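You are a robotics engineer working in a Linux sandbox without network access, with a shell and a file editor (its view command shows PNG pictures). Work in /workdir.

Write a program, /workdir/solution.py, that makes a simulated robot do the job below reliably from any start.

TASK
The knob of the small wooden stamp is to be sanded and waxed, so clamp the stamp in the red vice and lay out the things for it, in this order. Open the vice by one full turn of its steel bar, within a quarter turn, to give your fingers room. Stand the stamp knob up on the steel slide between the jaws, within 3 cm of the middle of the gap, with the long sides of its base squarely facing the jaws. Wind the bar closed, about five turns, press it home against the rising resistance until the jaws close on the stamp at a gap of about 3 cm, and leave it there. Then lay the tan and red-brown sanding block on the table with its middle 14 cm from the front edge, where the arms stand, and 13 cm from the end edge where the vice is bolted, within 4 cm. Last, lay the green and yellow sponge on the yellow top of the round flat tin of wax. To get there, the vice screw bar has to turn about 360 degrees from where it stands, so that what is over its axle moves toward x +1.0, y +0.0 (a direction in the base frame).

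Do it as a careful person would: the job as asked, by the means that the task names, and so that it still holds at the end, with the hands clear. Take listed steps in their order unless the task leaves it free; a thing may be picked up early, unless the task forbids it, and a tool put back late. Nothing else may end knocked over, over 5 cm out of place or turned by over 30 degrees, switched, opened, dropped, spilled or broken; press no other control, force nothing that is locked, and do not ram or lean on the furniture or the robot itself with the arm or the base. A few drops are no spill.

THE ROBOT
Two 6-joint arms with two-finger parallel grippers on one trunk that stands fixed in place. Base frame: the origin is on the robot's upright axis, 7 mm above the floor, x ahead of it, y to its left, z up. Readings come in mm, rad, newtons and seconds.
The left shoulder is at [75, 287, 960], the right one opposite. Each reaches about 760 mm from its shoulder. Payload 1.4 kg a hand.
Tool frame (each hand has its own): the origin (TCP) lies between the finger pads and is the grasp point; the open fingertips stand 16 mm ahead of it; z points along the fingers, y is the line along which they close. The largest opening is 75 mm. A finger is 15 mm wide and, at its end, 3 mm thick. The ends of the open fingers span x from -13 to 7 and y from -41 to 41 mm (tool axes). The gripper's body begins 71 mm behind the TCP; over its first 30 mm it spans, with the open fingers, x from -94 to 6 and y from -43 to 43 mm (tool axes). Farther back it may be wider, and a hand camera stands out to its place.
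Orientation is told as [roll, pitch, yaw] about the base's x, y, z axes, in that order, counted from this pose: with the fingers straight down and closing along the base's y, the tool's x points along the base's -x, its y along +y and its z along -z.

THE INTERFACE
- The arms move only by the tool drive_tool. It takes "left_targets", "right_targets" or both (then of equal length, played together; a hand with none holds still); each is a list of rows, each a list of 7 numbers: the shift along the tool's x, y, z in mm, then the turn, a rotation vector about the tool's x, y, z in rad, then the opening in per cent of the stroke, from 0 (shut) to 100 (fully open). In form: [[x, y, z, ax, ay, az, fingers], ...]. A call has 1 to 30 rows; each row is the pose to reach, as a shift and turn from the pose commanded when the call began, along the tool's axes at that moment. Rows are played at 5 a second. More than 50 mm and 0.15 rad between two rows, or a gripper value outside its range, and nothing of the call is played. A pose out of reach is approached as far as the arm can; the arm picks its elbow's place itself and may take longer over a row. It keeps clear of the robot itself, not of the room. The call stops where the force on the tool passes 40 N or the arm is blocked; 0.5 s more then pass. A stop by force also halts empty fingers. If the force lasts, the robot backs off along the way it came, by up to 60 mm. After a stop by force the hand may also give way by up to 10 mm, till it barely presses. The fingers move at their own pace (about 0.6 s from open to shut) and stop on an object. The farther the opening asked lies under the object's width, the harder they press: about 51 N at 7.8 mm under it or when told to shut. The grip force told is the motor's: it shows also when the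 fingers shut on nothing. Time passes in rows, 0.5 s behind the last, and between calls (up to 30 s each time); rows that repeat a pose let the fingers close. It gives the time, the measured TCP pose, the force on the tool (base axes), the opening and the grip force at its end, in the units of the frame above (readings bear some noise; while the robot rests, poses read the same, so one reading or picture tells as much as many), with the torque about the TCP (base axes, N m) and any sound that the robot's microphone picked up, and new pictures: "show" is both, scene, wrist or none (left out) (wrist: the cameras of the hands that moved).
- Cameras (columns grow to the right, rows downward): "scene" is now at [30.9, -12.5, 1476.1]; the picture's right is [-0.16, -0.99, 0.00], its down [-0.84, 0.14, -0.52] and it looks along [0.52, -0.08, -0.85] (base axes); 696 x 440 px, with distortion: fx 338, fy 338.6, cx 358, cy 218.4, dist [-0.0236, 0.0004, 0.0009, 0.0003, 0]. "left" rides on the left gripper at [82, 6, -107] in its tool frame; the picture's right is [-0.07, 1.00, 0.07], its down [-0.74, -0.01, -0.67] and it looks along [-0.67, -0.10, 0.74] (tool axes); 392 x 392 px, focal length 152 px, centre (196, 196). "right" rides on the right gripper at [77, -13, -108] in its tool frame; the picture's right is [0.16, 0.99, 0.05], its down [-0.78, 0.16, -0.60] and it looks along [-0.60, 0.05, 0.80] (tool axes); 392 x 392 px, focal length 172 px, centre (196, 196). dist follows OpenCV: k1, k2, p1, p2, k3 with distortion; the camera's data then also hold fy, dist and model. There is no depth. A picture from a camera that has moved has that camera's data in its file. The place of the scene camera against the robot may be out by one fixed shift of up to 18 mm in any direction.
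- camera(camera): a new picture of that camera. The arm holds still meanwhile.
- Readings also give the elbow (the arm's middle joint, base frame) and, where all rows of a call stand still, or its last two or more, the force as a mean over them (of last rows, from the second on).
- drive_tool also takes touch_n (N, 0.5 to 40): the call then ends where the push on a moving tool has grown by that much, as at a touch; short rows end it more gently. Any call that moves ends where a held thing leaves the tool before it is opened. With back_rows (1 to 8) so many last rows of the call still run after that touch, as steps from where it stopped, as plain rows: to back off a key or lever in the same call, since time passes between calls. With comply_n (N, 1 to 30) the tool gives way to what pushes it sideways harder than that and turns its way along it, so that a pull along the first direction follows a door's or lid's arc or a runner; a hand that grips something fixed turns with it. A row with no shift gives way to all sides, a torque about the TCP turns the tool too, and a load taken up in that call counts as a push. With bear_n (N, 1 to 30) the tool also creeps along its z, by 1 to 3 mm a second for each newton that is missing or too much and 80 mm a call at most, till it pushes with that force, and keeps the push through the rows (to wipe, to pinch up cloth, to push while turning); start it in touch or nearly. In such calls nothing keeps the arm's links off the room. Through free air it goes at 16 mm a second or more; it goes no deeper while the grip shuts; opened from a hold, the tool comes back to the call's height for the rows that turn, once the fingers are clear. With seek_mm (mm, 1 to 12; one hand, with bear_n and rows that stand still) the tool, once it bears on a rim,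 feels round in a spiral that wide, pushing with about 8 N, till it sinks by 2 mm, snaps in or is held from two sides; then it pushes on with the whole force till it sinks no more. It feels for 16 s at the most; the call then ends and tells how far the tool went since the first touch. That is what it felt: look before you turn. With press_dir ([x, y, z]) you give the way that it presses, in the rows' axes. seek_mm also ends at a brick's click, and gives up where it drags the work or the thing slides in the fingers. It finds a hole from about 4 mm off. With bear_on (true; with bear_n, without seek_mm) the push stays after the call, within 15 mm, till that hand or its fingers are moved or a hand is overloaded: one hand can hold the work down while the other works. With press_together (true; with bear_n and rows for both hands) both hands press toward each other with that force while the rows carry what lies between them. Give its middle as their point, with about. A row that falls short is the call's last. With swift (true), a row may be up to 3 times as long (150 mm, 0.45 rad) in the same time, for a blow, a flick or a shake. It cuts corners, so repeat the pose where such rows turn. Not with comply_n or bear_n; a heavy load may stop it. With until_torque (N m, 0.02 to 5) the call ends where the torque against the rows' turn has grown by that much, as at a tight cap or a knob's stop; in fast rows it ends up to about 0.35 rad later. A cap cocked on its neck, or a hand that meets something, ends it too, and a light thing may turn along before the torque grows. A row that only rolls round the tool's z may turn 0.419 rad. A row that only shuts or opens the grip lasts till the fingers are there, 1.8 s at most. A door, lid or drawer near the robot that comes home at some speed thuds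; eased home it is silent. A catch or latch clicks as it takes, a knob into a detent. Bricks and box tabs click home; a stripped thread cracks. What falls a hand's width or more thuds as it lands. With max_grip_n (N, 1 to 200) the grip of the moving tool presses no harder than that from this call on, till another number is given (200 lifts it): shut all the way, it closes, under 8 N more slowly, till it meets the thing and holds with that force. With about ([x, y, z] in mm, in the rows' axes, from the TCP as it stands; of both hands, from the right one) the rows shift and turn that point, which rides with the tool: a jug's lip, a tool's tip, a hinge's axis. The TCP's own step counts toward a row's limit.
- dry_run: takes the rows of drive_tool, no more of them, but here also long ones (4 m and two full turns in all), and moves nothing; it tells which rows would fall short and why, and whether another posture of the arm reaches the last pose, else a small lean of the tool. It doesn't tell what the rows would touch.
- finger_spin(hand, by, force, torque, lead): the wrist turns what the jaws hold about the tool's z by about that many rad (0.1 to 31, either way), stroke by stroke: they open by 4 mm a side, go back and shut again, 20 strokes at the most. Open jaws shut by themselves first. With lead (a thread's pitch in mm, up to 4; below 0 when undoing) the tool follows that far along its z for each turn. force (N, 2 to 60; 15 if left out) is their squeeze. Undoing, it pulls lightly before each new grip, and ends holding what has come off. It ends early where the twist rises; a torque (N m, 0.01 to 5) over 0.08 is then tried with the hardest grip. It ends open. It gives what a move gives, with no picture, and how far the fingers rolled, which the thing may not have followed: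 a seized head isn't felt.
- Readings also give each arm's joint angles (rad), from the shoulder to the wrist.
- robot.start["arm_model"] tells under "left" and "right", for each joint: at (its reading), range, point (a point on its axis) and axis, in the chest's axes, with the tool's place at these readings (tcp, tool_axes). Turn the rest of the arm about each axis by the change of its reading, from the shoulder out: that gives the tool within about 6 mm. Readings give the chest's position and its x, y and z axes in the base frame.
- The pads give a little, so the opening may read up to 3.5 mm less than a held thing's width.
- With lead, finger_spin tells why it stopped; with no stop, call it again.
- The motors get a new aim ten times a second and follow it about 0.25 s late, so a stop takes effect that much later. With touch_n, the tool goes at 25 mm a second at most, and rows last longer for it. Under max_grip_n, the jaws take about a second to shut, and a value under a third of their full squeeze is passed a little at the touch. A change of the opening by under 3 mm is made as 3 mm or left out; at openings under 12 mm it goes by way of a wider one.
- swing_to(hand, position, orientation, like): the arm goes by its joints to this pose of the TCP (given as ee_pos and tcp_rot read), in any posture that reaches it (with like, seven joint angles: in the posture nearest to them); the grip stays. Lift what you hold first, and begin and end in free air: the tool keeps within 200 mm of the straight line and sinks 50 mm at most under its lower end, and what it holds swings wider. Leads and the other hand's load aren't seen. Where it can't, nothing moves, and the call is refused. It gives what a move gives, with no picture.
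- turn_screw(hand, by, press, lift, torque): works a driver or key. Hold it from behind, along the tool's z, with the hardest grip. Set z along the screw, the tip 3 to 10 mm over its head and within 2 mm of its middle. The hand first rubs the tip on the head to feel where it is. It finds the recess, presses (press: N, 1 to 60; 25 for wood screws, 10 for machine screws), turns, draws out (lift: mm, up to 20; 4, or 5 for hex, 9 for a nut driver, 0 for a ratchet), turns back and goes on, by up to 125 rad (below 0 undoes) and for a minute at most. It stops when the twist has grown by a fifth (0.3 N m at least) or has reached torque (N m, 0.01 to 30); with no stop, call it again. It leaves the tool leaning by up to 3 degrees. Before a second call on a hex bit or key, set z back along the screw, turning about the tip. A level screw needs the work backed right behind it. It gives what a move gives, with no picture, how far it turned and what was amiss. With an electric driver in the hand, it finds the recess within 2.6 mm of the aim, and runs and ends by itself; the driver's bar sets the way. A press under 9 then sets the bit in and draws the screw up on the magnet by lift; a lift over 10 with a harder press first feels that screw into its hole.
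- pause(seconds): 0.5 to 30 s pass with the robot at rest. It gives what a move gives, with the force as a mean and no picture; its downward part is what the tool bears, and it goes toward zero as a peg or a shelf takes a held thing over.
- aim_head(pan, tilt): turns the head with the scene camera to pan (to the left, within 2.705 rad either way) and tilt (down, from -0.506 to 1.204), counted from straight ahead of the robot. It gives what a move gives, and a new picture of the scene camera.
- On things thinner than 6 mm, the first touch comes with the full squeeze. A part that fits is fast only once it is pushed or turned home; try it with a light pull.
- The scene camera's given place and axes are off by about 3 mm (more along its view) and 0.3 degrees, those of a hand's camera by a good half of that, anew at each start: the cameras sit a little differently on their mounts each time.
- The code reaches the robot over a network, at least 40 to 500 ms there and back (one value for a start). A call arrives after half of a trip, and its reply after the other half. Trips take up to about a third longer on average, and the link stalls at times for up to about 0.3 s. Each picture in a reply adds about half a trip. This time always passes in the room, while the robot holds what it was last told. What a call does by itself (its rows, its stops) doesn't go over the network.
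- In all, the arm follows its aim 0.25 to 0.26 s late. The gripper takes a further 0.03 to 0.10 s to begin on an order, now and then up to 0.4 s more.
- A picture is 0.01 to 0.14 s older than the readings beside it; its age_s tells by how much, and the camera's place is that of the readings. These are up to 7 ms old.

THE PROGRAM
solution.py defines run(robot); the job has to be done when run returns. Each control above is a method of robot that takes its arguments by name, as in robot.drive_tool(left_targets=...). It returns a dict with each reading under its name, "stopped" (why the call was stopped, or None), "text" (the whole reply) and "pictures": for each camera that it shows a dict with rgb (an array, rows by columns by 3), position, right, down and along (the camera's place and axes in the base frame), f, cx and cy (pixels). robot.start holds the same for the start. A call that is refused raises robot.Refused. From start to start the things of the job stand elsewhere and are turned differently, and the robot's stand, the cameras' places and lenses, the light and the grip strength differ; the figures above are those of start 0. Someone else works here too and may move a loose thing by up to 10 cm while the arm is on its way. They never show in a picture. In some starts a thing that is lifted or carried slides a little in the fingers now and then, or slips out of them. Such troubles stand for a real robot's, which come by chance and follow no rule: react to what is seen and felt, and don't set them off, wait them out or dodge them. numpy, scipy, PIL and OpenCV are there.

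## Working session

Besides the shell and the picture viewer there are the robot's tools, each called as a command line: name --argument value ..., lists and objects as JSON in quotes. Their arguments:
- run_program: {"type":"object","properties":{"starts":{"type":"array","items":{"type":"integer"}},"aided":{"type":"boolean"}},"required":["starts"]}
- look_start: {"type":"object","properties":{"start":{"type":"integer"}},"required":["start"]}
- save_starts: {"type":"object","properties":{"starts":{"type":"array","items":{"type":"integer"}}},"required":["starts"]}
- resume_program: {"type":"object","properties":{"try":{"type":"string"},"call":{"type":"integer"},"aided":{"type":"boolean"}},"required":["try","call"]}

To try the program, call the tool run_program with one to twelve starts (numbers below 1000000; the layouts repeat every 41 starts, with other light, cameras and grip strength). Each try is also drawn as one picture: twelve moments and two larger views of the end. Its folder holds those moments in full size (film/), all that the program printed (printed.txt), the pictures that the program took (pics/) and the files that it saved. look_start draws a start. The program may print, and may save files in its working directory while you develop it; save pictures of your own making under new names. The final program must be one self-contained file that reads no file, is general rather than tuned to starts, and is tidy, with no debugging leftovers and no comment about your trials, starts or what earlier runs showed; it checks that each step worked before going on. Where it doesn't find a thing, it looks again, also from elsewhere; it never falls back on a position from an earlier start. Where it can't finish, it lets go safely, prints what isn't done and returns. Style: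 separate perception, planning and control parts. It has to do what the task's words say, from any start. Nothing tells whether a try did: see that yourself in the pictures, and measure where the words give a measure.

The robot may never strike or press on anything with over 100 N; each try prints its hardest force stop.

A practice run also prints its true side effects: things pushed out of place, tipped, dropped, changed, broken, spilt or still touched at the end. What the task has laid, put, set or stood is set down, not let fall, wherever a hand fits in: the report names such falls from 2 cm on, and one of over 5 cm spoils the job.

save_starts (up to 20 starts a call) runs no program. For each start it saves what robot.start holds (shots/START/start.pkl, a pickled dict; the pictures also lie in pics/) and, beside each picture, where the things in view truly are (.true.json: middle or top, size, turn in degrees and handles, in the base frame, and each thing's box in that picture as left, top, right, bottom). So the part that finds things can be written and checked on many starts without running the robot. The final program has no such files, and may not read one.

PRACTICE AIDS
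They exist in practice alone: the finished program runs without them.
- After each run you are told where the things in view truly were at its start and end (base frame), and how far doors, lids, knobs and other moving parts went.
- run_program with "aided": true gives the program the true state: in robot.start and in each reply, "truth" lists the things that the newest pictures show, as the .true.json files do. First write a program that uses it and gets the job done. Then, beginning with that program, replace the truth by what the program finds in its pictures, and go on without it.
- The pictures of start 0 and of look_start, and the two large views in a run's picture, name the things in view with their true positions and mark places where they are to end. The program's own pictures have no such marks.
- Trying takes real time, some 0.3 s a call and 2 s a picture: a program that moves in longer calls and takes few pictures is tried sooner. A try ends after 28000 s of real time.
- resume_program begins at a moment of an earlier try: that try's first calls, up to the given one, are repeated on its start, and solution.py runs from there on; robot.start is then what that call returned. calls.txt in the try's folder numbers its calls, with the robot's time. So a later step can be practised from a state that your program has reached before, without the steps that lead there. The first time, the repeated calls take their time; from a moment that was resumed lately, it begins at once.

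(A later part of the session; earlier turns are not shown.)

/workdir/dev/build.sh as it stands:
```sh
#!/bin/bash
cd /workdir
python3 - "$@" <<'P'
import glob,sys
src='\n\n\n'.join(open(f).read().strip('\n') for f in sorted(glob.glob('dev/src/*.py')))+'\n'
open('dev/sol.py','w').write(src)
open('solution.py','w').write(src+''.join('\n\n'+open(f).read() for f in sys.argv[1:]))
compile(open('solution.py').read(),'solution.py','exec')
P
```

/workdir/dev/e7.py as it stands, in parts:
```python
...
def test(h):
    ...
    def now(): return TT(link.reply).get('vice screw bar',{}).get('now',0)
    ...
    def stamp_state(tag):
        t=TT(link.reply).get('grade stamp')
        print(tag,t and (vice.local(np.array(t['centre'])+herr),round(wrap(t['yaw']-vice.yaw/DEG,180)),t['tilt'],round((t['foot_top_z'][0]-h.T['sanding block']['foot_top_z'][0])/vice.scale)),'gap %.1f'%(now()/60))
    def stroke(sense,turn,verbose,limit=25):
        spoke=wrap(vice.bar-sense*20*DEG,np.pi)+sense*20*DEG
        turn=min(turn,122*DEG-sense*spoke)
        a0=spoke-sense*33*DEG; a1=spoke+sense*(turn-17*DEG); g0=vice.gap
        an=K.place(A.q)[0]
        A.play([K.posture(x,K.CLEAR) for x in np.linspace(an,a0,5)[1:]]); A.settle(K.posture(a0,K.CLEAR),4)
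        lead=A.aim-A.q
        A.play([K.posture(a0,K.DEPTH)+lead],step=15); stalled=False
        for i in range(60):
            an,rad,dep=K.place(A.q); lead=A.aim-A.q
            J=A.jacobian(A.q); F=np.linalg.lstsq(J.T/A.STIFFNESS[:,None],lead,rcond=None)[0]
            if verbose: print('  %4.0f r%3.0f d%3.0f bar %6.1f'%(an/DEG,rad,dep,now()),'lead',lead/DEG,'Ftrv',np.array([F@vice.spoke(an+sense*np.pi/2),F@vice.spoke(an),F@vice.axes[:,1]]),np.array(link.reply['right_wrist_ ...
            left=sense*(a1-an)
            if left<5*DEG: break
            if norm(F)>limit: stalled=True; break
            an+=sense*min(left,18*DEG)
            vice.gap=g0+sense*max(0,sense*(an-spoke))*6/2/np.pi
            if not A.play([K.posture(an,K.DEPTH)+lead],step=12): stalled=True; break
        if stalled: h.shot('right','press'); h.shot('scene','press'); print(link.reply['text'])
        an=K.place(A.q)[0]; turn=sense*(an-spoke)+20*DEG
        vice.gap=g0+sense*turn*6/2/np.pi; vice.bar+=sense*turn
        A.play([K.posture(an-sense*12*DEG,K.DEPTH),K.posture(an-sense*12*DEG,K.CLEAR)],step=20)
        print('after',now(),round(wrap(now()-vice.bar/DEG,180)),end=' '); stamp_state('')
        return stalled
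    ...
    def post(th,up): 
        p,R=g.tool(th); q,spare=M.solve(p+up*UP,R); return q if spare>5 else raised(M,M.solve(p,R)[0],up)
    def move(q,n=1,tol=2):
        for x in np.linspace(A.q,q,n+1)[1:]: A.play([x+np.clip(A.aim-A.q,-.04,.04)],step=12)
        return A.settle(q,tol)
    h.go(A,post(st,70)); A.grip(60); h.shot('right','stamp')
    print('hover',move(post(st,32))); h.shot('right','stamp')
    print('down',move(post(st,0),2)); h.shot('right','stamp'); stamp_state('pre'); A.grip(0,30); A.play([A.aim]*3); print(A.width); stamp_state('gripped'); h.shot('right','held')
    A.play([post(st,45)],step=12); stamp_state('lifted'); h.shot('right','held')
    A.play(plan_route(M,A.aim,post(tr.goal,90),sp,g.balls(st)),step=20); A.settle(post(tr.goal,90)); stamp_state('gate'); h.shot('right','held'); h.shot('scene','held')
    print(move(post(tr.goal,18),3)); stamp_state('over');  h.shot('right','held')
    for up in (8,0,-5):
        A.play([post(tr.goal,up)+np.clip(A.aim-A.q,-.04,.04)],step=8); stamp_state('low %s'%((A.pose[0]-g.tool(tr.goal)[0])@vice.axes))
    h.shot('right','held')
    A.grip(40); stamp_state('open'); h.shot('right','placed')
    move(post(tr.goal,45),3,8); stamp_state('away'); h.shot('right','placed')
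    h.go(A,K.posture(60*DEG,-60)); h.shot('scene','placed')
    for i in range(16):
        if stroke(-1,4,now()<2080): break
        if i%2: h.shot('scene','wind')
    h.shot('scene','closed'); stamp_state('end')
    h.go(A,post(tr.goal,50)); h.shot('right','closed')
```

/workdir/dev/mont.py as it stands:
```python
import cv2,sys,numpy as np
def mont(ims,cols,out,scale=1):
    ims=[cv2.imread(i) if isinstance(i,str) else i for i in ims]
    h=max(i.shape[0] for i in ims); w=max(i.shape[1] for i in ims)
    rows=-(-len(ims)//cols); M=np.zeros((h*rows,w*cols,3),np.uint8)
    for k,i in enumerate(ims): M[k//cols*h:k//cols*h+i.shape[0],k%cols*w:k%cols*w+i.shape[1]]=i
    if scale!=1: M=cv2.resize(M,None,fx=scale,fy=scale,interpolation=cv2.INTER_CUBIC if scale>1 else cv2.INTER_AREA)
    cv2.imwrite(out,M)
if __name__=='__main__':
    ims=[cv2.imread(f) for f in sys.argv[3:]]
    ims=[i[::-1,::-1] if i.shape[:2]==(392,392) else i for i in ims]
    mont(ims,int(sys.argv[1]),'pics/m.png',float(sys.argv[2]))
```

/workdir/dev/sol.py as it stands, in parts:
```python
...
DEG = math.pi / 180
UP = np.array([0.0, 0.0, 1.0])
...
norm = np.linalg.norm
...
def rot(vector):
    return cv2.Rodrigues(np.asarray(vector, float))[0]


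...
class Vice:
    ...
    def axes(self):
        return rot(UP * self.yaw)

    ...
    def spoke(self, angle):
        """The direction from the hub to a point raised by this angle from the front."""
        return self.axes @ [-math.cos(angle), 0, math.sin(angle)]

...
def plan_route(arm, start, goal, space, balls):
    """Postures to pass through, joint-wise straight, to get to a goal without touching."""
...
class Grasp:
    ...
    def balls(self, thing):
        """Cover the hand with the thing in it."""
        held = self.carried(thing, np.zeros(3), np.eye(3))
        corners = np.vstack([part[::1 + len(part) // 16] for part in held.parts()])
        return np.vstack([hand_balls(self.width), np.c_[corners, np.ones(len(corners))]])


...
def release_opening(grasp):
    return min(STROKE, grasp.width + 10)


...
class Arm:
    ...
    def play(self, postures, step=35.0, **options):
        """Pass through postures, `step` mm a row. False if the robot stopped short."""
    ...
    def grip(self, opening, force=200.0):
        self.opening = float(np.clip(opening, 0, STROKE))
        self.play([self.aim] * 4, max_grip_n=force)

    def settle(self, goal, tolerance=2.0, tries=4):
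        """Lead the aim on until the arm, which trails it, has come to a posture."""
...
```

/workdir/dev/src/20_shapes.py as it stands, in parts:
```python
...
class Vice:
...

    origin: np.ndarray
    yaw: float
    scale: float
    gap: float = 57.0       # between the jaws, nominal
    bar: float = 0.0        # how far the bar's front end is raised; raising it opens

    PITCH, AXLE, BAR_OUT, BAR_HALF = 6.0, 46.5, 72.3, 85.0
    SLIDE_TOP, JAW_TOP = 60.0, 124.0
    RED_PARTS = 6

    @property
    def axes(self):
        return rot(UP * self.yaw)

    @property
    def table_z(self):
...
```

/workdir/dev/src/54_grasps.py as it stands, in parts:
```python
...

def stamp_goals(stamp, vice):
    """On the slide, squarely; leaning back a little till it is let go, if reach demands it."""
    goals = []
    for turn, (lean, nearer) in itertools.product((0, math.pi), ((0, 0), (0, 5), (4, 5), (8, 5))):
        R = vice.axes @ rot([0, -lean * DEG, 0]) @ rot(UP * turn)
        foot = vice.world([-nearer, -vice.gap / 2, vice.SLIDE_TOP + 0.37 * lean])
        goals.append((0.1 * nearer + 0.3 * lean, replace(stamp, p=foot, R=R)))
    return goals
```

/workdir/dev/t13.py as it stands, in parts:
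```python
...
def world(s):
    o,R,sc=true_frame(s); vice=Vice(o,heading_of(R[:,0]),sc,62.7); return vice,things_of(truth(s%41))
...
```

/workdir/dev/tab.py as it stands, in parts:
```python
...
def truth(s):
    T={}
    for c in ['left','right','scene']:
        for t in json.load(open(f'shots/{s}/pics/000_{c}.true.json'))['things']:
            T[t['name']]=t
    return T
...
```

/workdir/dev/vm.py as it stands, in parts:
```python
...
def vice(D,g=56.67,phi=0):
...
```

View /workdir/pics/m.png

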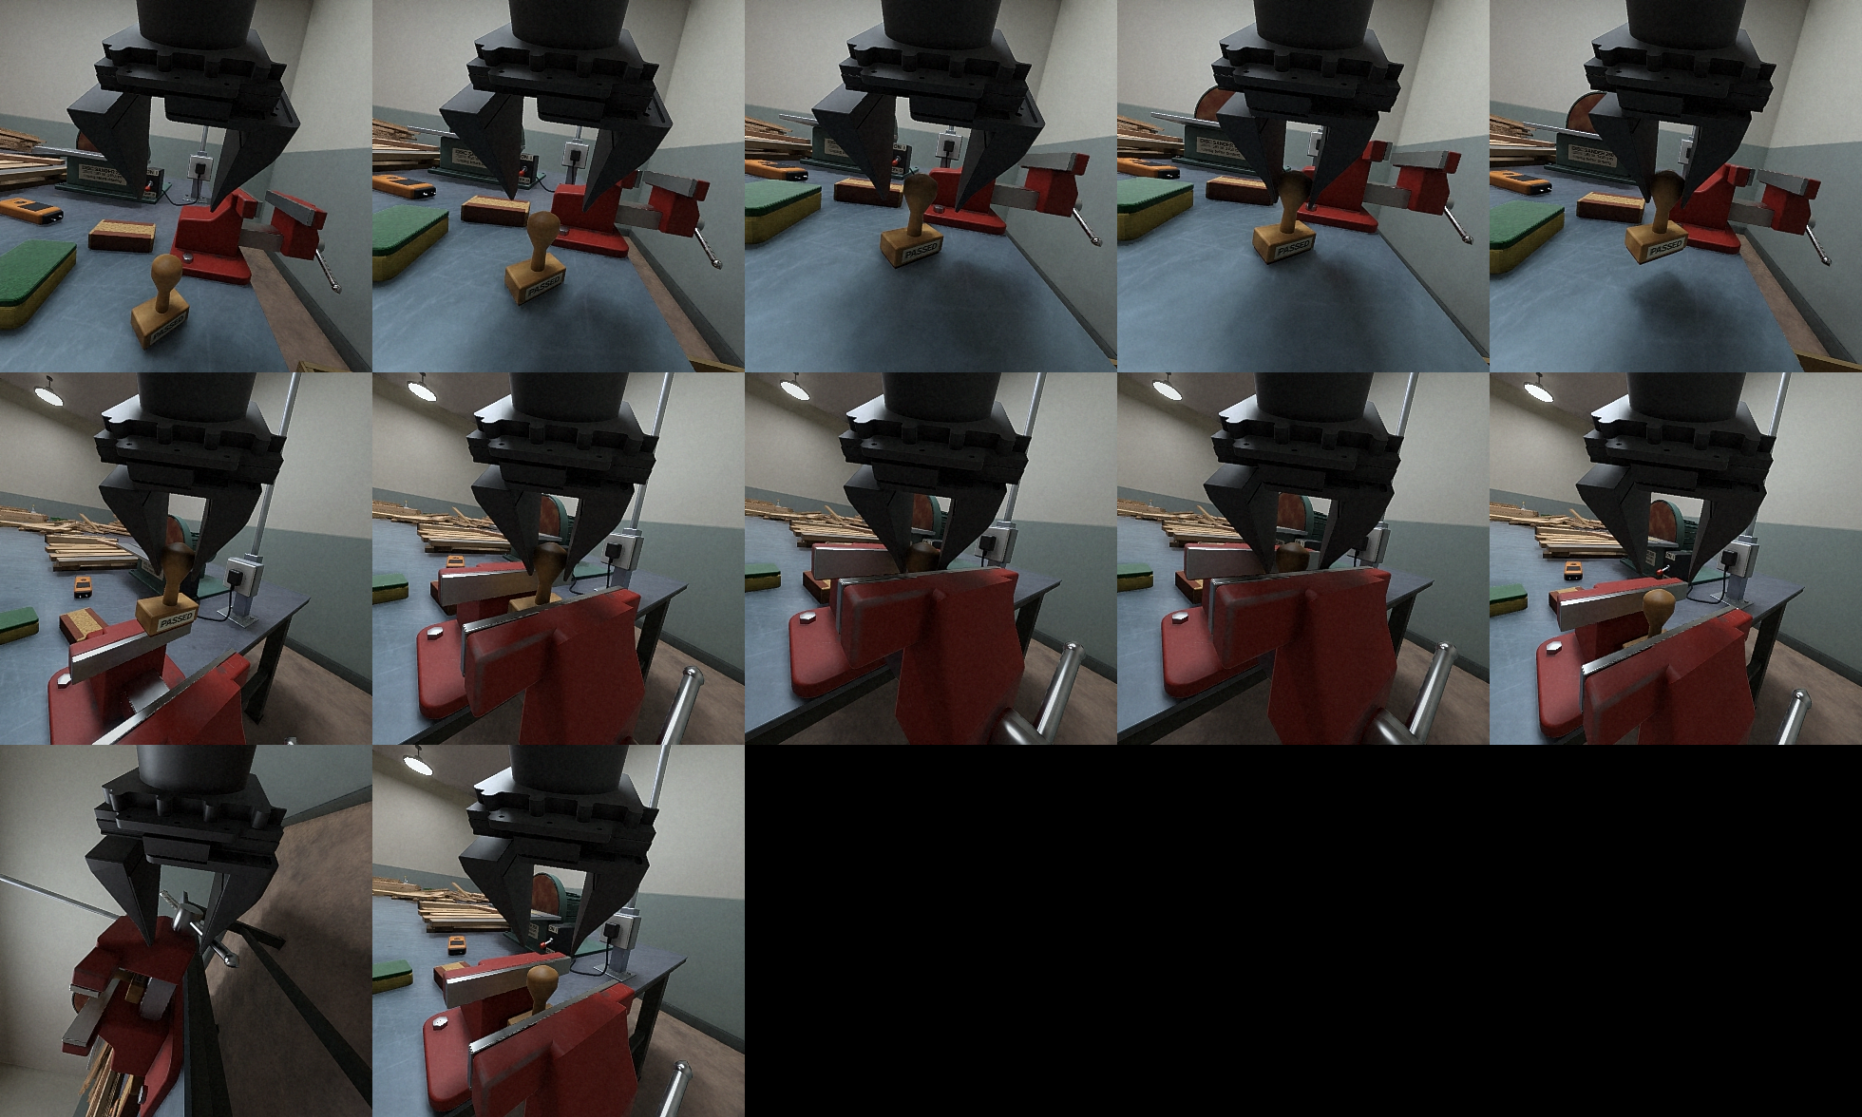

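```bash
cd /workdir && sed -i "s/    h.go(A,K.posture(60\*DEG,-60)); h.shot('scene','placed')/    A.grip(0); h.go(A,K.posture(60*DEG,-60)); h.shot('scene','placed')/" dev/e7.py && sed -i 's/SLIDE_TOP, JAW_TOP = 60.0/SLIDE_TOP, JAW_TOP = 62.0/' dev/src/20_shapes.py && dev/build.sh dev/h.py dev/e7.py
```

```text
(no output)
```

run_program --starts '[0]' --aided true

```text
start 0: the program ran to its end; ended at 445 s after 342 calls; force stops 0; side effects: none; picture: runs/013_start0/film.png
truly, at the start (base frame, mm): vice screw bar middle [629.0, -172.0, 773.0], turned to 3400.0 degrees (shut 0.0, open 200.0); grade stamp middle [474.0, 54.0, 765.0], turned -44.0 degrees; vice jaw middle [627.0, -101.0, 795.0], slid to 53.5 (shut 0.0, open 76.0); sanding block middle [598.0, 148.0, 743.0], turned 102.0 degrees; right front corner of the table top [397.0, 154.0, 729.0], turned -88.0 degrees; scouring sponge middle [482.0, 204.0, 745.0]; tin of table wax middle [319.0, 289.0, 739.0], turned -86.0 degrees
truly, at the end (base frame, mm): vice screw bar middle [628.0, -143.0, 773.0], turned to 1560.7 degrees (shut 0.0, open 200.0); grade stamp middle [626.0, -58.0, 829.0], turned 2.0 degrees; vice jaw middle [626.0, -72.0, 795.0], slid to 24.6 (shut 0.0, open 76.0); sanding block middle [598.0, 148.0, 743.0], turned 102.0 degrees; right front corner of the table top [397.0, 154.0, 729.0], turned -88.0 degrees; scouring sponge middle [482.0, 204.0, 745.0]; tin of table wax middle [319.0, 289.0, 739.0], turned -86.0 degrees; disc sander plug middle [922.0, 38.0, 858.0], turned -88.0 degrees; disc sander cord middle [893.0, 79.0, 754.0]; sander switch middle [825.0, 186.0, 783.0], turned to -22.0 degrees (shut -22.0, open 22.0)
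truly, parts that move: vice screw bar turns from 0 (shut) to 200 (open) degrees: 3400 at the start, 1560.7 to 3748.5 on the way, 1560.7 at the end; vice jaw slides from 0 (shut) to 76 (open) mm: 53.5 at the start, 24.6 to 59 on the way, 24.6 at the end; sander switch turns from -22 (shut) to 22 (open) degrees: -22 at the start, -22 to -22 on the way, -22 at the end; sanding disc turns from 0 (shut) to 360 (open) degrees: 0 at the start, 0 to 0 on the way, 0 at the end; moisture meter power key slides from 0 (shut) to 1 (open) mm: -0 at the start, -0 to -0 on the way, -0 at the end
.2 1. ] [-2.  -0.5  4.1] 
     8 r 61 d 16 bar 1800.6 lead [ 0.6  1.8  0.6  1.5  0.9 -0.2] Ftrv [2.2 1.  1.6] [ 0.1 -1.1  4.7] 
    -4 r 59 d 17 bar 1781.3 lead [ 0.8  2.2  0.5  1.8 -0.4 -0.2] Ftrv [3.1 0.3 2.4] [-3.  -1.4  5.5] 
   -20 r 59 d 16 bar 1759.2 lead [ 0.9  2.2  0.4  2.3 -1.2 -0.2] Ftrv [4.1 0.8 3. ] [-2.8 -1.6  6.3] 
   -42 r 72 d 19 bar 1736.1 lead [ 0.8  0.9  0.5  1.6 -1.6 -0.1] Ftrv [3.2 0.8 2.6] [-4.6 -1.1  4.7] 
   -58 r 66 d 19 bar 1716.9 lead [ 0.6  1.  -0.5  0.5 -1.7  0.1] Ftrv [2.7 0.4 2.2] [-7.3 -2.4  5.8] 
   -74 r 60 d 18 bar 1699.1 lead [ 0.5  0.8 -0.7  1.  -2.3  0.2] Ftrv [3.  1.3 2.1] [-8.5 -1.5  7.1] 
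   -92 r 57 d 18 bar 1681.5 lead [ 0.4  1.1 -0.6  0.1 -2.4  0.3] Ftrv [2.6 1.5 1.7] [-8.3 -1.7  5.6] 
  -103 r 62 d 17 bar 1674.2 lead [ 0.4  0.8 -0.8 -0.2 -2.   0.4] Ftrv [2.2 1.3 1.6] [-12.7  -0.4   7.7] 
after 1674.1 -3  (array([ -0.4,  -9.1, 101.4]), 1, 9, 61) gap 27.9
    94 r 77 d 17 bar 1674.1 lead [ 0.1  0.9  0.2 -0.9  0.1  0.9] Ftrv [-0.1  0.5  0.5] [ 0.8 -0.9  1.1] 
    74 r 55 d 17 bar 1674.1 lead [ 0.1  0.6  0.1 -1.   0.1  0.8] Ftrv [-0.5  0.6  0.4] [1.4 0.3 1.5] 
    58 r 55 d 15 bar 1665.4 lead [ 0.2 -0.   0.5  0.5  1.1  0.3] Ftrv [1.  0.5 0.2] [ 7.7  0.4 -2. ] 
    44 r 54 d 15 bar 1651.8 lead [ 0.3 -0.1  0.9  0.7  2.4  0.1] Ftrv [ 1.7  1.9 -0. ] [ 5.6 -0.9 -0.8] 
    34 r 60 d 16 bar 1643.9 lead [0.4 0.9 0.5 1.  2.8 0. ] Ftrv [2.  2.2 0.2] [ 3.7 -0.5  0.8] 
    23 r 60 d 16 bar 1634.3 lead [0.5 1.6 0.6 0.9 2.1 0.1] Ftrv [1.8 1.7 0.7] [-0.2 -0.7  4.6] 
    13 r 59 d 17 bar 1624.1 lead [0.6 2.3 0.7 0.8 1.2 0.1] Ftrv [2.  0.9 1.2] [-2.4 -2.1  6.2] 
     4 r 58 d 16 bar 1616.6 lead [ 0.9  2.7  0.9  3.  -0.4 -0.6] Ftrv [ 4.8 -0.2  2.3] [-3.7 -1.3  8.5] 
    -2 r 57 d 16 bar 1609.2 lead [ 1.2  3.3  1.2  4.5 -2.7 -0.7] Ftrv [ 7.7 -1.7  3.6] [-7.2 -4.2 12.1] 
    -7 r 57 d 16 bar 1601.0 lead [ 1.5  4.1  1.   6.5 -4.8 -1.1] Ftrv [11.2 -2.4  5.1] [-5.  -4.6 12.1] 
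   -14 r 57 d 17 bar 1592.7 lead [ 1.7  4.7  0.8  8.7 -6.8 -2. ] Ftrv [15.  -1.8  6.3] [-11.7  -5.7  18.3] 
   -21 r 56 d 16 bar 1584.4 lead [ 2.   5.2  1.  10.3 -9.7 -3. ] Ftrv [19.2 -1.2  7.9] [-12.8  -8.2  20.2] 
   -26 r 55 d 17 bar 1576.2 lead [  2.4   5.9   1.2  10.9 -13.3  -3. ] Ftrv [22.8 -1.   9.7] [-12.7  -9.9  21.1] 
   -33 r 55 d 17 bar 1568.2 lead [  2.7   6.4   1.4  12.2 -16.6  -3. ] Ftrv [26.8  0.4 11.4] [-15.  -11.8  22.4] 
taken
after 1560.7 -6  (array([ -0.4,  -8.1, 105.7]), 1, 8, 66) gap 26.0
end (array([ -0.4,  -8.1, 105.7]), 1, 8, 66) gap 26.0
```

```bash
cd /workdir && tail -n +17 runs/013_start0/printed.txt | head -70
```

```text
open (array([  0.2, -27.1, 100.4]), 0, 0, 62) gap 62.5
away (array([  0.2, -27.1, 100.4]), 0, 0, 62) gap 62.5
after 3653.5 -3  (array([  0.2, -26.1, 100.4]), 0, 0, 62) gap 60.9
after 3473.2 -3  (array([  0.3, -22.9, 100.4]), 0, 0, 62) gap 57.9
after 3291.7 -6  (array([  0.4, -19.7, 100.4]), 0, 0, 62) gap 54.9
after 3107.9 -6  (array([  0.5, -16.6, 100.4]), 0, 0, 62) gap 51.8
after 2934.4 -3  (array([ -0.5, -13.4, 100.4]), 0, 0, 62) gap 48.9
after 2749.3 -6  (array([ -0.5, -12.3, 100.4]), 0, 2, 62) gap 45.8
after 2567.9 -5  (array([ -0.5, -11.2, 100.4]), 0, 4, 62) gap 42.8
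after 2392.3 -5  (array([ -0.5, -10.2, 101.4]), -1, 7, 61) gap 39.9
after 2209.1 -6  (array([ -0.4,  -9.1, 101.4]), 1, 9, 61) gap 36.8
after 2030.8 -4  (array([ -0.4,  -9.1, 101.4]), 1, 9, 61) gap 33.8
    90 r 62 d 17 bar 2030.8 lead [ 0.2  0.6  0.5 -0.6 -0.1  0.7] Ftrv [-0.5  0.   0.8] [-4.1 -1.4  3.3] 
    67 r 48 d 17 bar 2030.4 lead [ 0.1 -0.8  1.  -0.4  0.3  0.4] Ftrv [-0.1  0.7 -0. ] [ 6.9 -0.3 -1.8] 
    55 r 56 d 14 bar 2022.9 lead [ 0.2 -0.5  1.1  0.3  2.   0.5] Ftrv [ 1.2  2.  -0.4] [ 7.7 -0.4 -5.2] 
    43 r 58 d 14 bar 2013.3 lead [ 0.3 -0.1  1.1  1.   2.6  0.1] Ftrv [ 1.8  2.4 -0.2] [ 5.4  0.5 -0.6] 
    36 r 62 d 16 bar 2007.0 lead [ 0.4  1.1  1.   1.4  2.3 -0.1] Ftrv [2.3 1.8 0.4] [-1.7 -1.3  3.7] 
    21 r 61 d 17 bar 1992.4 lead [0.5 1.5 1.1 0.8 1.4 0. ] Ftrv [1.5 1.1 1.1] [-2.3 -1.5  3.5] 
     6 r 61 d 17 bar 1976.9 lead [ 0.6  1.5  0.7  2.1  0.4 -0.3] Ftrv [2.7 0.9 1.5] [-0.2 -1.8  4.2] 
    -8 r 59 d 17 bar 1956.2 lead [ 0.8  1.6  0.8  2.5 -1.  -0.4] Ftrv [3.9 0.5 2.2] [-4.2 -2.4  9.2] 
   -22 r 58 d 17 bar 1935.6 lead [ 0.8  2.2  0.3  2.7 -1.5 -0.3] Ftrv [4.4 1.2 2.5] [-4.3 -1.3  6.2] 
   -41 r 66 d 17 bar 1915.0 lead [ 0.7  1.8  0.2  1.4 -1.6 -0.2] Ftrv [3.3 1.3 2.5] [-1.2 -0.4  4.7] 
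   -60 r 74 d 20 bar 1896.8 lead [ 0.2  0.7 -0.2  0.8 -0.6 -0.3] Ftrv [1.  1.1 0.8] [-0.  -0.3  0.6] 
   -72 r 70 d 19 bar 1883.4 lead [ 0.   0.4 -1.1 -0.9 -0.9  0.2] Ftrv [ 1.4 -0.6  0.7] [-7.1 -1.   3.2] 
   -88 r 64 d 18 bar 1867.2 lead [-0.1  0.2 -1.3 -2.1 -0.7  0.8] Ftrv [ 1.5 -1.9  0.3] [-7.2 -0.3  3.7] 
  -104 r 58 d 17 bar 1850.1 lead [-0.  -0.3 -0.8 -1.3 -1.   0.3] Ftrv [ 1.7 -0.8  0.3] [-10.6   0.1   8.1] 
after 1850.1 -6  (array([ -0.4,  -9.1, 101.4]), 1, 9, 61) gap 30.8
    93 r 63 d 16 bar 1850.1 lead [ 0.2  0.5  0.7 -0.9  0.3  0.5] Ftrv [-0.   0.5  0.5] [ 1.6 -0.6  0.9] 
    67 r 47 d 18 bar 1849.8 lead [ 0.2 -0.9  0.7 -0.4  0.2  0.3] Ftrv [-0.2  0.7  0.2] [ 4.6 -0.5 -4.1] 
    59 r 60 d 14 bar 1847.2 lead [ 0.3 -0.6  1.   1.4  1.3 -0.3] Ftrv [ 1.9  0.6 -0.2] [ 6.9  0.3 -2.7] 
    46 r 58 d 15 bar 1834.6 lead [ 0.4 -0.2  1.3  1.3  1.9 -0. ] Ftrv [ 1.9  1.5 -0. ] [ 4.7 -0.2 -2.1] 
    34 r 60 d 15 bar 1824.6 lead [0.4 0.8 1.  0.7 2.2 0.3] Ftrv [1.3 1.8 0.5] [ 2.9 -1.6  0.6] 
    25 r 60 d 16 bar 1815.4 lead [ 0.5  1.5  0.9  1.6  1.5 -0.2] Ftrv [2.3 1.2 1. ] [-2.  -0.5  4.1] 
     8 r 61 d 16 bar 1800.6 lead [ 0.6  1.8  0.6  1.5  0.9 -0.2] Ftrv [2.2 1.  1.6] [ 0.1 -1.1  4.7] 
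    -4 r 59 d 17 bar 1781.3 lead [ 0.8  2.2  0.5  1.8 -0.4 -0.2] Ftrv [3.1 0.3 2.4] [-3.  -1.4  5.5] 
   -20 r 59 d 16 bar 1759.2 lead [ 0.9  2.2  0.4  2.3 -1.2 -0.2] Ftrv [4.1 0.8 3. ] [-2.8 -1.6  6.3] 
   -42 r 72 d 19 bar 1736.1 lead [ 0.8  0.9  0.5  1.6 -1.6 -0.1] Ftrv [3.2 0.8 2.6] [-4.6 -1.1  4.7] 
   -58 r 66 d 19 bar 1716.9 lead [ 0.6  1.  -0.5  0.5 -1.7  0.1] Ftrv [2.7 0.4 2.2] [-7.3 -2.4  5.8] 
   -74 r 60 d 18 bar 1699.1 lead [ 0.5  0.8 -0.7  1.  -2.3  0.2] Ftrv [3.  1.3 2.1] [-8.5 -1.5  7.1] 
   -92 r 57 d 18 bar 1681.5 lead [ 0.4  1.1 -0.6  0.1 -2.4  0.3] Ftrv [2.6 1.5 1.7] [-8.3 -1.7  5.6] 
  -103 r 62 d 17 bar 1674.2 lead [ 0.4  0.8 -0.8 -0.2 -2.   0.4] Ftrv [2.2 1.3 1.6] [-12.7  -0.4   7.7] 
after 1674.1 -3  (array([ -0.4,  -9.1, 101.4]), 1, 9, 61) gap 27.9
    94 r 77 d 17 bar 1674.1 lead [ 0.1  0.9  0.2 -0.9  0.1  0.9] Ftrv [-0.1  0.5  0.5] [ 0.8 -0.9  1.1] 
    74 r 55 d 17 bar 1674.1 lead [ 0.1  0.6  0.1 -1.   0.1  0.8] Ftrv [-0.5  0.6  0.4] [1.4 0.3 1.5] 
    58 r 55 d 15 bar 1665.4 lead [ 0.2 -0.   0.5  0.5  1.1  0.3] Ftrv [1.  0.5 0.2] [ 7.7  0.4 -2. ] 
    44 r 54 d 15 bar 1651.8 lead [ 0.3 -0.1  0.9  0.7  2.4  0.1] Ftrv [ 1.7  1.9 -0. ] [ 5.6 -0.9 -0.8] 
    34 r 60 d 16 bar 1643.9 lead [0.4 0.9 0.5 1.  2.8 0. ] Ftrv [2.  2.2 0.2] [ 3.7 -0.5  0.8] 
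    23 r 60 d 16 bar 1634.3 lead [0.5 1.6 0.6 0.9 2.1 0.1] Ftrv [1.8 1.7 0.7] [-0.2 -0.7  4.6] 
    13 r 59 d 17 bar 1624.1 lead [0.6 2.3 0.7 0.8 1.2 0.1] Ftrv [2.  0.9 1.2] [-2.4 -2.1  6.2] 
     4 r 58 d 16 bar 1616.6 lead [ 0.9  2.7  0.9  3.  -0.4 -0.6] Ftrv [ 4.8 -0.2  2.3] [-3.7 -1.3  8.5] 
    -2 r 57 d 16 bar 1609.2 lead [ 1.2  3.3  1.2  4.5 -2.7 -0.7] Ftrv [ 7.7 -1.7  3.6] [-7.2 -4.2 12.1] 
    -7 r 57 d 16 bar 1601.0 lead [ 1.5  4.1  1.   6.5 -4.8 -1.1] Ftrv [11.2 -2.4  5.1] [-5.  -4.6 12.1] 
   -14 r 57 d 17 bar 1592.7 lead [ 1.7  4.7  0.8  8.7 -6.8 -2. ] Ftrv [15.  -1.8  6.3] [-11.7  -5.7  18.3] 
   -21 r 56 d 16 bar 1584.4 lead [ 2.   5.2  1.  10.3 -9.7 -3. ] Ftrv [19.2 -1.2  7.9] [-12.8  -8.2  20.2] 
   -26 r 55 d 17 bar 1576.2 lead [  2.4   5.9   1.2  10.9 -13.3  -3. ] Ftrv [22.8 -1.   9.7] [-12.7  -9.9  21.1] 
   -33 r 55 d 17 bar 1568.2 lead [  2.7   6.4   1.4  12.2 -16.6  -3. ] Ftrv [26.8  0.4 11.4] [-15.  -11.8  22.4] 
taken
after 1560.7 -6  (array([ -0.4,  -8.1, 105.7]), 1, 8, 66) gap 26.0
end (array([ -0.4,  -8.1, 105.7]), 1, 8, 66) gap 26.0
```

```bash
cd /workdir
python3 - <<'E'
import re
s=open('dev/src/54_grasps.py').read()
a=s.index('def stamp_goals')
s=s[:a]+'''def stamp_goals(stamp, vice):
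    """Poses in which to let the stamp go on the slide.

    The slide travels with the moving jaw, so only a stamp that stands next to this jaw
    is still upright when both meet it. Its knob is held a little off the jaw, to leave
    room for a finger, and toward the arm if reach demands it; let go, it rights itself.
    """
    goals = []
    for turn, (lean, nearer) in itertools.product((0, math.pi), ((0, 0), (0, 5), (4, 5), (8, 5))):
        R = vice.axes @ rot([-8 * DEG, -lean * DEG, 0]) @ rot(UP * turn)
        foot = vice.world([-nearer, 16 - vice.gap, vice.SLIDE_TOP + 2 + 0.37 * lean])
        goals.append((0.1 * nearer + 0.3 * lean, replace(stamp, p=foot, R=R)))
    return goals
'''
open('dev/src/54_grasps.py','w').write(s)
E
dev/build.sh; python3 dev/t13.py | cut -c1-60 | sed 's/np.float64//' | awk '{printf "%s%s", $0, (NR%2?"\t":"\n")}'; python3 - <<'E'
import cv2,glob,sys
sys.path.insert(0,'dev')
from mont import mont
f=sorted(glob.glob('runs/013_start0/pics/*right.png')); g=sorted(glob.glob('runs/013_start0/pics/*scene.png'))
ims=[cv2.resize(cv2.imread(x)[::-1,::-1],None,fx=1.5,fy=1.5,interpolation=cv2.INTER_CUBIC) for x in f[-2:]]+[cv2.resize(cv2.imread(g[-1])[120:240,370:490],None,fx=4.9,fy=4.9,interpolation=cv2.INTER_CUBIC),cv2.imread('runs/013_start0/film.png')[600:,:588]]
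mont([(255*(i/255)**.7).astype('uint8') for i in ims],2,'pics/m.png')
E
```

```text
0 0.2s ('right', (2.1), 52, 8, [150, 18]) [89.7 59	1 0.1s ('right', (5.6), 60, 11, [36, 54]) [90.5 59
2 0.2s ('right', (2.2), 52, 8, [96, 23]) [89.9 59.	3 0.2s ('right', (2.2), 42, 8, [73, 49]) [89.1 60.
4 0.1s ('right', (0.7), 0, 8, [220, 161]) [89.8 60	5 0.2s ('left', (2.7), 52, 8, [142, 26]) [88.6 59.
6 0.1s ('right', (1.9), 42, 8, [63, 28]) [89.1 59.	7 0.2s ('right', (6.1), 52, 11, [151, 17]) [89.8 5
8 0.2s ('right', (3.8), 52, 9, [105, 43]) [90.2 60	9 0.1s ('right', (7.4), 66, 11, [71, 17]) [89.6 60
10 0.2s ('right', (2.0), 52, 8, [65, 28]) [90.2 60	11 0.2s ('left', (2.2), 52, 8, [251, 36]) [89.6 59
12 0.2s ('right', (4.6), 60, 9, [91, 33]) [89.4 59	13 0.2s ('right', (4.2), 52, 9, [70, 37]) [89.9 59
14 0.1s ('right', (2.0), 30, 8, [41, 32]) [89.9 59	15 0.2s ('right', (3.9), 42, 9, [38, 64]) [89.7 60
16 0.1s ('right', (4.6), 52, 9, [143, 24]) [88.8 6	17 0.1s ('right', (3.8), 42, 9, [151, 29]) [89.5 5
18 0.1s ('right', (6.6), 66, 11, [26, 30]) [89.2 6	19 0.2s None [89.9 60.8 32.3] [52.3 30.4 76.1] [102.7  66.6 
20 0.1s ('right', (0.6), 15, 8, [216, 135]) [89.6 	21 0.1s None [89.6 60.5 32.6] [51.8 29.7 75.7] [104.5  59.4 
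22 0.2s ('right', (5.4), 60, 11, [123, 36]) [89.5 	23 0.2s ('right', (3.3), 66, 8, [129, 20]) [90.3 6
24 0.2s ('left', (5.0), 60, 9, [241, 20]) [90.2 59	25 0.2s ('right', (4.8), 60, 9, [188, 27]) [89.  5
26 0.3s ('right', (2.3), 42, 8, [68, 20]) [89.  60	27 0.1s ('right', (5.9), 60, 11, [45, 22]) [89.3 5
28 0.1s ('right', (6.6), 66, 11, [20, 24]) [90.1 6	29 0.2s ('left', (2.5), 52, 8, [124, 29]) [90.  60
30 0.2s ('right', (2.8), 42, 8, [100, 37]) [89.5 6	31 0.1s ('right', (1.0), 15, 8, [192, 70]) [90.1 5
32 0.2s ('right', (4.6), 52, 9, [34, 43]) [89.6 59	33 0.2s ('right', (1.3), 30, 8, [111, 24]) [88.9 5
34 0.2s ('right', (2.4), 52, 8, [200, 15]) [89.6 6	35 0.2s ('right', (3.6), 42, 9, [58, 32]) [89.3 59
36 0.1s ('right', (6.5), 66, 11, [111, 16]) [89.6 	37 0.1s ('right', (0.8), 15, 8, [223, 163]) [90.1 
38 0.1s ('right', (4.0), 52, 9, [110, 22]) [89.9 6	39 0.1s ('right', (0.9), 30, 8, [160, 78]) [90.1 6
40 0.1s ('right', (3.7), 60, 8, [92, 19]) [89.7 59	
```

View /workdir/pics/m.png

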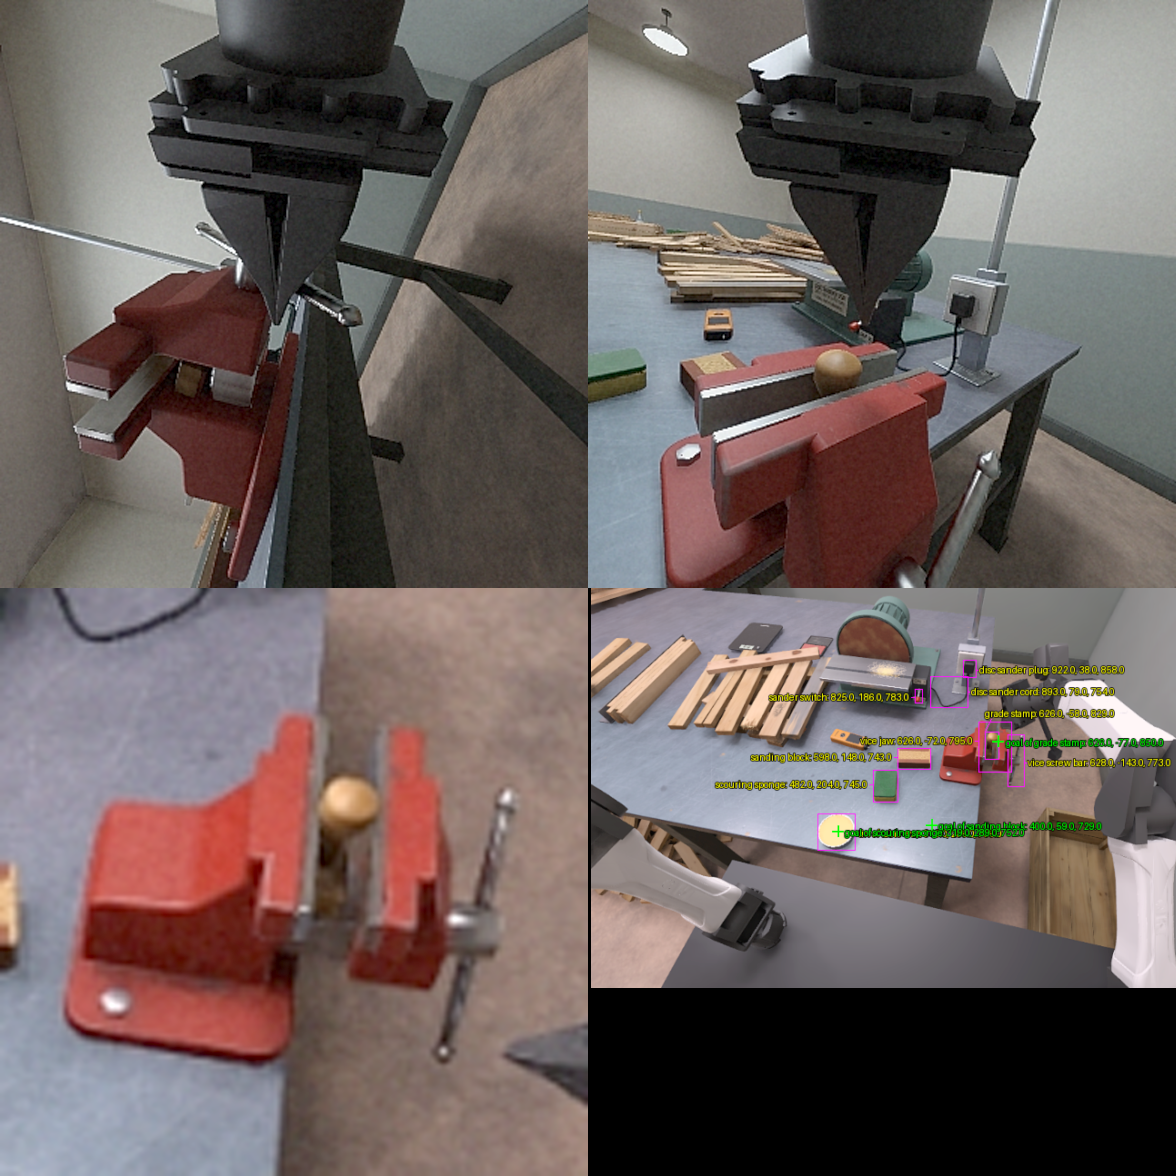

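```bash
cd /workdir && python3 - <<'E'
s=open('dev/e7.py').read()
s=s.replace("""if verbose: print('  %4.0f r%3.0f d%3.0f bar %6.1f'%(an/DEG,rad,dep,now()),'lead',lead/DEG,'Ftrv',np.array([F@vice.spoke(an+sense*np.pi/2),F@vice.spoke(an),F@vice.axes[:,1]]),np.array(link.reply['right_wrist_force'])@vice.axes,link.reply.get('sound',''))""",
"""if norm(F)>6.5: stamp_state('  %4.0f r%3.0f d%3.0f bar %6.1f F %s'%(an/DEG,rad,dep,now(),np.array([F@vice.spoke(an+sense*np.pi/2),F@vice.spoke(an),F@vice.axes[:,1]])))""")
s=s.replace("an+=sense*min(left,18*DEG)","an+=sense*min(left,(18 if norm(F)<8 else 9)*DEG)").replace("; print(link.reply['text'])","")
s=s.replace("A.play(plan_route(M,A.aim,post(tr.goal,90),sp,g.balls(st)),step=20); A.settle(post(tr.goal,90))","mid=replace(tr.goal,p=tr.goal.p+vice.axes[:,1]*12); A.play(plan_route(M,A.aim,post(mid,90),sp,g.balls(st)),step=20); A.settle(post(mid,90))")
s=s.replace("print(move(post(tr.goal,18),3))","move(post(mid,22),3,5); print(move(post(tr.goal,10),1,1.2))").replace("for up in (8,0,-5)","for up in (3,-4)")
s=s.replace("A.grip(40)","A.grip(release_opening(g))").replace("move(post(tr.goal,45),3,8)","move(post(tr.goal,45),3,8)")
open('dev/e7.py','w').write(s)
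E
dev/build.sh dev/h.py dev/e7.py
```

```text
(no output)
```

run_program --starts '[0,36]' --aided true

```text
start 0: the program ran to its end; ended at 443 s after 341 calls; force stops 0; side effects: none; picture: runs/014_start0/film.png
truly, at the start (base frame, mm): vice screw bar middle [629.0, -172.0, 773.0], turned to 3400.0 degrees (shut 0.0, open 200.0); grade stamp middle [474.0, 54.0, 765.0], turned -44.0 degrees; vice jaw middle [627.0, -101.0, 795.0], slid to 53.5 (shut 0.0, open 76.0); sanding block middle [598.0, 148.0, 743.0], turned 102.0 degrees; right front corner of the table top [397.0, 154.0, 729.0], turned -88.0 degrees; scouring sponge middle [482.0, 204.0, 745.0]; tin of table wax middle [319.0, 289.0, 739.0], turned -86.0 degrees
truly, at the end (base frame, mm): vice screw bar middle [629.0, -143.0, 773.0], turned to 1609.0 degrees (shut 0.0, open 200.0); grade stamp middle [629.0, -60.0, 824.0], turned -7.0 degrees; vice jaw middle [626.0, -73.0, 795.0], slid to 25.3 (shut 0.0, open 76.0); sanding block middle [598.0, 148.0, 743.0], turned 102.0 degrees; right front corner of the table top [397.0, 154.0, 729.0], turned -88.0 degrees; scouring sponge middle [482.0, 204.0, 745.0]; tin of table wax middle [319.0, 289.0, 739.0], turned -86.0 degrees; disc sander plug middle [922.0, 38.0, 858.0], turned -88.0 degrees; disc sander cord middle [893.0, 79.0, 754.0]; sander switch middle [825.0, 186.0, 783.0], turned to -22.0 degrees (shut -22.0, open 22.0)
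truly, parts that move: vice screw bar turns from 0 (shut) to 200 (open) degrees: 3400 at the start, 1609 to 3750.3 on the way, 1609 at the end; vice jaw slides from 0 (shut) to 76 (open) mm: 53.5 at the start, 25.3 to 59 on the way, 25.3 at the end; sander switch turns from -22 (shut) to 22 (open) degrees: -22 at the start, -22 to -22 on the way, -22 at the end; sanding disc turns from 0 (shut) to 360 (open) degrees: 0 at the start, 0 to 0 on the way, 0 at the end
320984386
pre (array([-158.6,  114.4,   37.1]), -45, 0, 0) gap 62.5
27.4
gripped (array([-157.6,  113.3,   38.2]), -45, 2, 0) gap 62.5
lifted (array([-163. ,  108.2,   71.1]), -46, 2, 34) gap 62.5
gate (array([-22.1, -32. , 197.2]), -1, 8, 159) gap 62.5
5.421266622055547
over (array([  2.1, -38.9, 116.7]), -1, 9, 77) gap 62.5
low [0.3 0.6 6.3] (array([  0. , -38.9, 108.2]), -1, 9, 69) gap 62.5
low [ 1.2  0.9 -0.7] (array([  2.1, -38.9, 101.8]), -1, 9, 61) gap 62.5
open (array([  3. , -45.3,  99.7]), -1, 0, 63) gap 62.5
away (array([  3. , -45.3,  99.7]), -1, 0, 63) gap 62.5
after 3655.6 -3  (array([  3.1, -43.2,  99.7]), -1, 0, 63) gap 60.9
after 3470.2 -6  (array([  3.2, -40. ,  99.7]), -1, 0, 63) gap 57.8
after 3293.0 -4  (array([  3.2, -37.9,  99.7]), -1, 0, 63) gap 54.9
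after 3109.4 -6  (array([  3.3, -34.7,  99.7]), -1, 0, 63) gap 51.8
after 2929.3 -6  (array([  3.4, -31.5,  99.7]), -1, 0, 63) gap 48.8
after 2753.7 -3  (array([  3.5, -28.4,  99.7]), -1, 0, 63) gap 45.9
after 2568.0 -5  (array([  3.5, -25.2,  99.7]), -1, 0, 63) gap 42.8
after 2391.9 -5  (array([  3.6, -22. ,  99.7]), -1, 0, 63) gap 39.9
after 2211.2 -5  (array([  3.7, -19.9,  99.7]), -1, 0, 63) gap 36.9
after 2032.4 -5  (array([  3.7, -16.7,  99.7]), -1, 0, 63) gap 33.9
after 1852.6 -5  (array([  2.7, -13.5,  99.7]), -1, 0, 63) gap 30.9
after 1669.3 -5  (array([  2.8, -11.4,  99.7]), -1, 2, 63) gap 27.8
    19 r 60 d 16 bar 1634.0 F [ 7.9 -3.3  3.3] (array([  2.8, -11.4,  99.7]), -2, 3, 63) gap 27.2
    17 r 59 d 16 bar 1632.1 F [ 9.8 -4.9  4.1] (array([  2.8, -11.4,  99.7]), -2, 3, 63) gap 27.2
    15 r 59 d 16 bar 1630.7 F [11.3 -5.9  4.8] (array([  2.8, -11.4,  99.7]), -2, 3, 63) gap 27.2
    14 r 58 d 17 bar 1629.0 F [12.5 -6.4  5.2] (array([  2.8, -11.4,  99.7]), -3, 4, 61) gap 27.1
    10 r 58 d 16 bar 1626.9 F [13.4 -6.1  5.7] (array([  2.8, -10.3,  99.7]), -3, 4, 61) gap 27.1
     6 r 59 d 16 bar 1623.1 F [15.3 -5.5  6.3] (array([  2.8, -10.3,  99.7]), -4, 4, 61) gap 27.1
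    -0 r 59 d 16 bar 1617.9 F [16.7 -4.   6.8] (array([  2.8, -10.3,  99.7]), -5, 5, 61) gap 27.0
    -4 r 60 d 17 bar 1614.1 F [18.9 -4.3  7.7] (array([  2.8, -10.3,  99.7]), -7, 5, 61) gap 26.9
    -6 r 60 d 17 bar 1610.7 F [20.5 -4.7  8.7] (array([  2.8, -10.3,  99.7]), -7, 5, 61) gap 26.8
    -8 r 59 d 16 bar 1609.1 F [22.8 -5.9  9.9] (array([  2.8, -10.3,  99.7]), -8, 5, 61) gap 26.8
after 1609.0 17  (array([  2.8, -10.3,  99.7]), -8, 5, 61) gap 26.8
end (array([  2.8, -10.3,  99.7]), -8, 5, 61) gap 26.8

start 36: the program crashed; ended at 93 s after 43 calls; force stops 0; side effects: the hand isn't clear of vice screw; picture: runs/014_start36/film.png
truly, at the start (base frame, mm): vice screw bar middle [748.0, -105.0, 850.0], turned to 3400.0 degrees (shut 0.0, open 200.0); grade stamp middle [565.0, 66.0, 842.0], turned -162.0 degrees; vice jaw middle [740.0, -30.0, 875.0], slid to 57.8 (shut 0.0, open 82.0); sanding block middle [789.0, 344.0, 819.0], turned -102.0 degrees; right front corner of the table top [468.0, 223.0, 803.0], turned -83.0 degrees; scouring sponge middle [564.0, 379.0, 820.0]; tin of table wax middle [391.0, 350.0, 814.0], turned -8.0 degrees; moisture meter power key middle [620.0, 530.0, 829.0], slid to -0.0 (shut 0.0, open 2.0); moisture meter middle [647.0, 511.0, 817.0], turned -35.0 degrees
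truly, at the end (base frame, mm): vice screw bar middle [749.0, -108.0, 850.0], turned to 3532.0 degrees (shut 0.0, open 200.0); grade stamp middle [565.0, 66.0, 842.0], turned -162.0 degrees; vice jaw middle [740.0, -32.0, 875.0], slid to 60.0 (shut 0.0, open 82.0); sanding block middle [789.0, 344.0, 819.0], turned -102.0 degrees; right front corner of the table top [468.0, 223.0, 803.0], turned -83.0 degrees; scouring sponge middle [564.0, 379.0, 820.0]; tin of table wax middle [391.0, 350.0, 814.0], turned -8.0 degrees; disc sander plug middle [1044.0, 147.0, 942.0], turned -83.0 degrees; disc sander cord middle [1009.0, 189.0, 830.0]; sander switch middle [926.0, 297.0, 862.0], turned to -22.0 degrees (shut -22.0, open 22.0)
truly, parts that move: vice screw bar turns from 0 (shut) to 200 (open) degrees: 3400 at the start, 3400 to 3532 on the way, 3532 at the end; vice jaw slides from 0 (shut) to 82 (open) mm: 57.8 at the start, 57.8 to 60 on the way, 60 at the end; moisture meter power key slides from 0 (shut) to 2 (open) mm: -0 at the start, -0 to -0 on the way, -0 at the end; sander switch turns from -22 (shut) to 22 (open) degrees: -22 at the start, -22 to -22 on the way, -22 at the end
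bar -18 1.4 gap 56.8 hub err [-5.6  2.1 -4. ]
Traceback (most recent call last):
  File "solution.py", line 1131, in run
    try: test(h)
         ~~~~^^^
  File "solution.py", line 1166, in test
    while b0+2*np.pi-vice.bar>0.3: stroke(1,b0+2*np.pi-vice.bar,0)
                                   ~~~~~~^^^^^^^^^^^^^^^^^^^^^^^^^
  File "solution.py", line 1158, in stroke
    if not A.play([K.posture(an,K.DEPTH)+lead],step=12): stalled=True; break
                   ~~~~~~~~~^^^^^^^^^^^^
  File "solution.py", line 851, in posture
    raise Failure("the bar is out of the arm's reach")
<run_path>.Failure: the bar is out of the arm's reach
```

```bash
cd /workdir && head -18 runs/014_start*/printed.txt
```

```text
==> runs/014_start0/printed.txt <==
bar -22 2.2 gap 56.7 hub err [-3.9 -3.8  0.8]
after 3545.0 2  (array([-158.6,  114.4,   37.1]), -45, 0, 0) gap 59.1
    29 r 61 d 16 bar 3647.7 F [4.6 1.9 4.4] (array([-158.6,  114.4,   37.1]), -45, 0, 0) gap 60.8
    44 r 61 d 19 bar 3668.9 F [4.4 2.5 4.1] (array([-158.6,  114.4,   37.1]), -45, 0, 0) gap 61.1
after 3724.5 1  (array([-158.6,  114.4,   37.1]), -45, 0, 0) gap 62.1
after 3750.3 -8  (array([-158.6,  114.4,   37.1]), -45, 0, 0) gap 62.5
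hover 0.7869622685264442
down 1.8542250320984386
pre (array([-158.6,  114.4,   37.1]), -45, 0, 0) gap 62.5
27.4
gripped (array([-157.6,  113.3,   38.2]), -45, 2, 0) gap 62.5
lifted (array([-163. ,  108.2,   71.1]), -46, 2, 34) gap 62.5
gate (array([-22.1, -32. , 197.2]), -1, 8, 159) gap 62.5
5.421266622055547
over (array([  2.1, -38.9, 116.7]), -1, 9, 77) gap 62.5
low [0.3 0.6 6.3] (array([  0. , -38.9, 108.2]), -1, 9, 69) gap 62.5
low [ 1.2  0.9 -0.7] (array([  2.1, -38.9, 101.8]), -1, 9, 61) gap 62.5
open (array([  3. , -45.3,  99.7]), -1, 0, 63) gap 62.5

==> runs/014_start36/printed.txt <==
bar -18 1.4 gap 56.8 hub err [-5.6  2.1 -4. ]
Traceback (most recent call last):
  File "solution.py", line 1131, in run
    try: test(h)
         ~~~~^^^
  File "solution.py", line 1166, in test
    while b0+2*np.pi-vice.bar>0.3: stroke(1,b0+2*np.pi-vice.bar,0)
                                   ~~~~~~^^^^^^^^^^^^^^^^^^^^^^^^^
  File "solution.py", line 1158, in stroke
    if not A.play([K.posture(an,K.DEPTH)+lead],step=12): stalled=True; break
                   ~~~~~~~~~^^^^^^^^^^^^
  File "solution.py", line 851, in posture
    raise Failure("the bar is out of the arm's reach")
<run_path>.Failure: the bar is out of the arm's reach
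```

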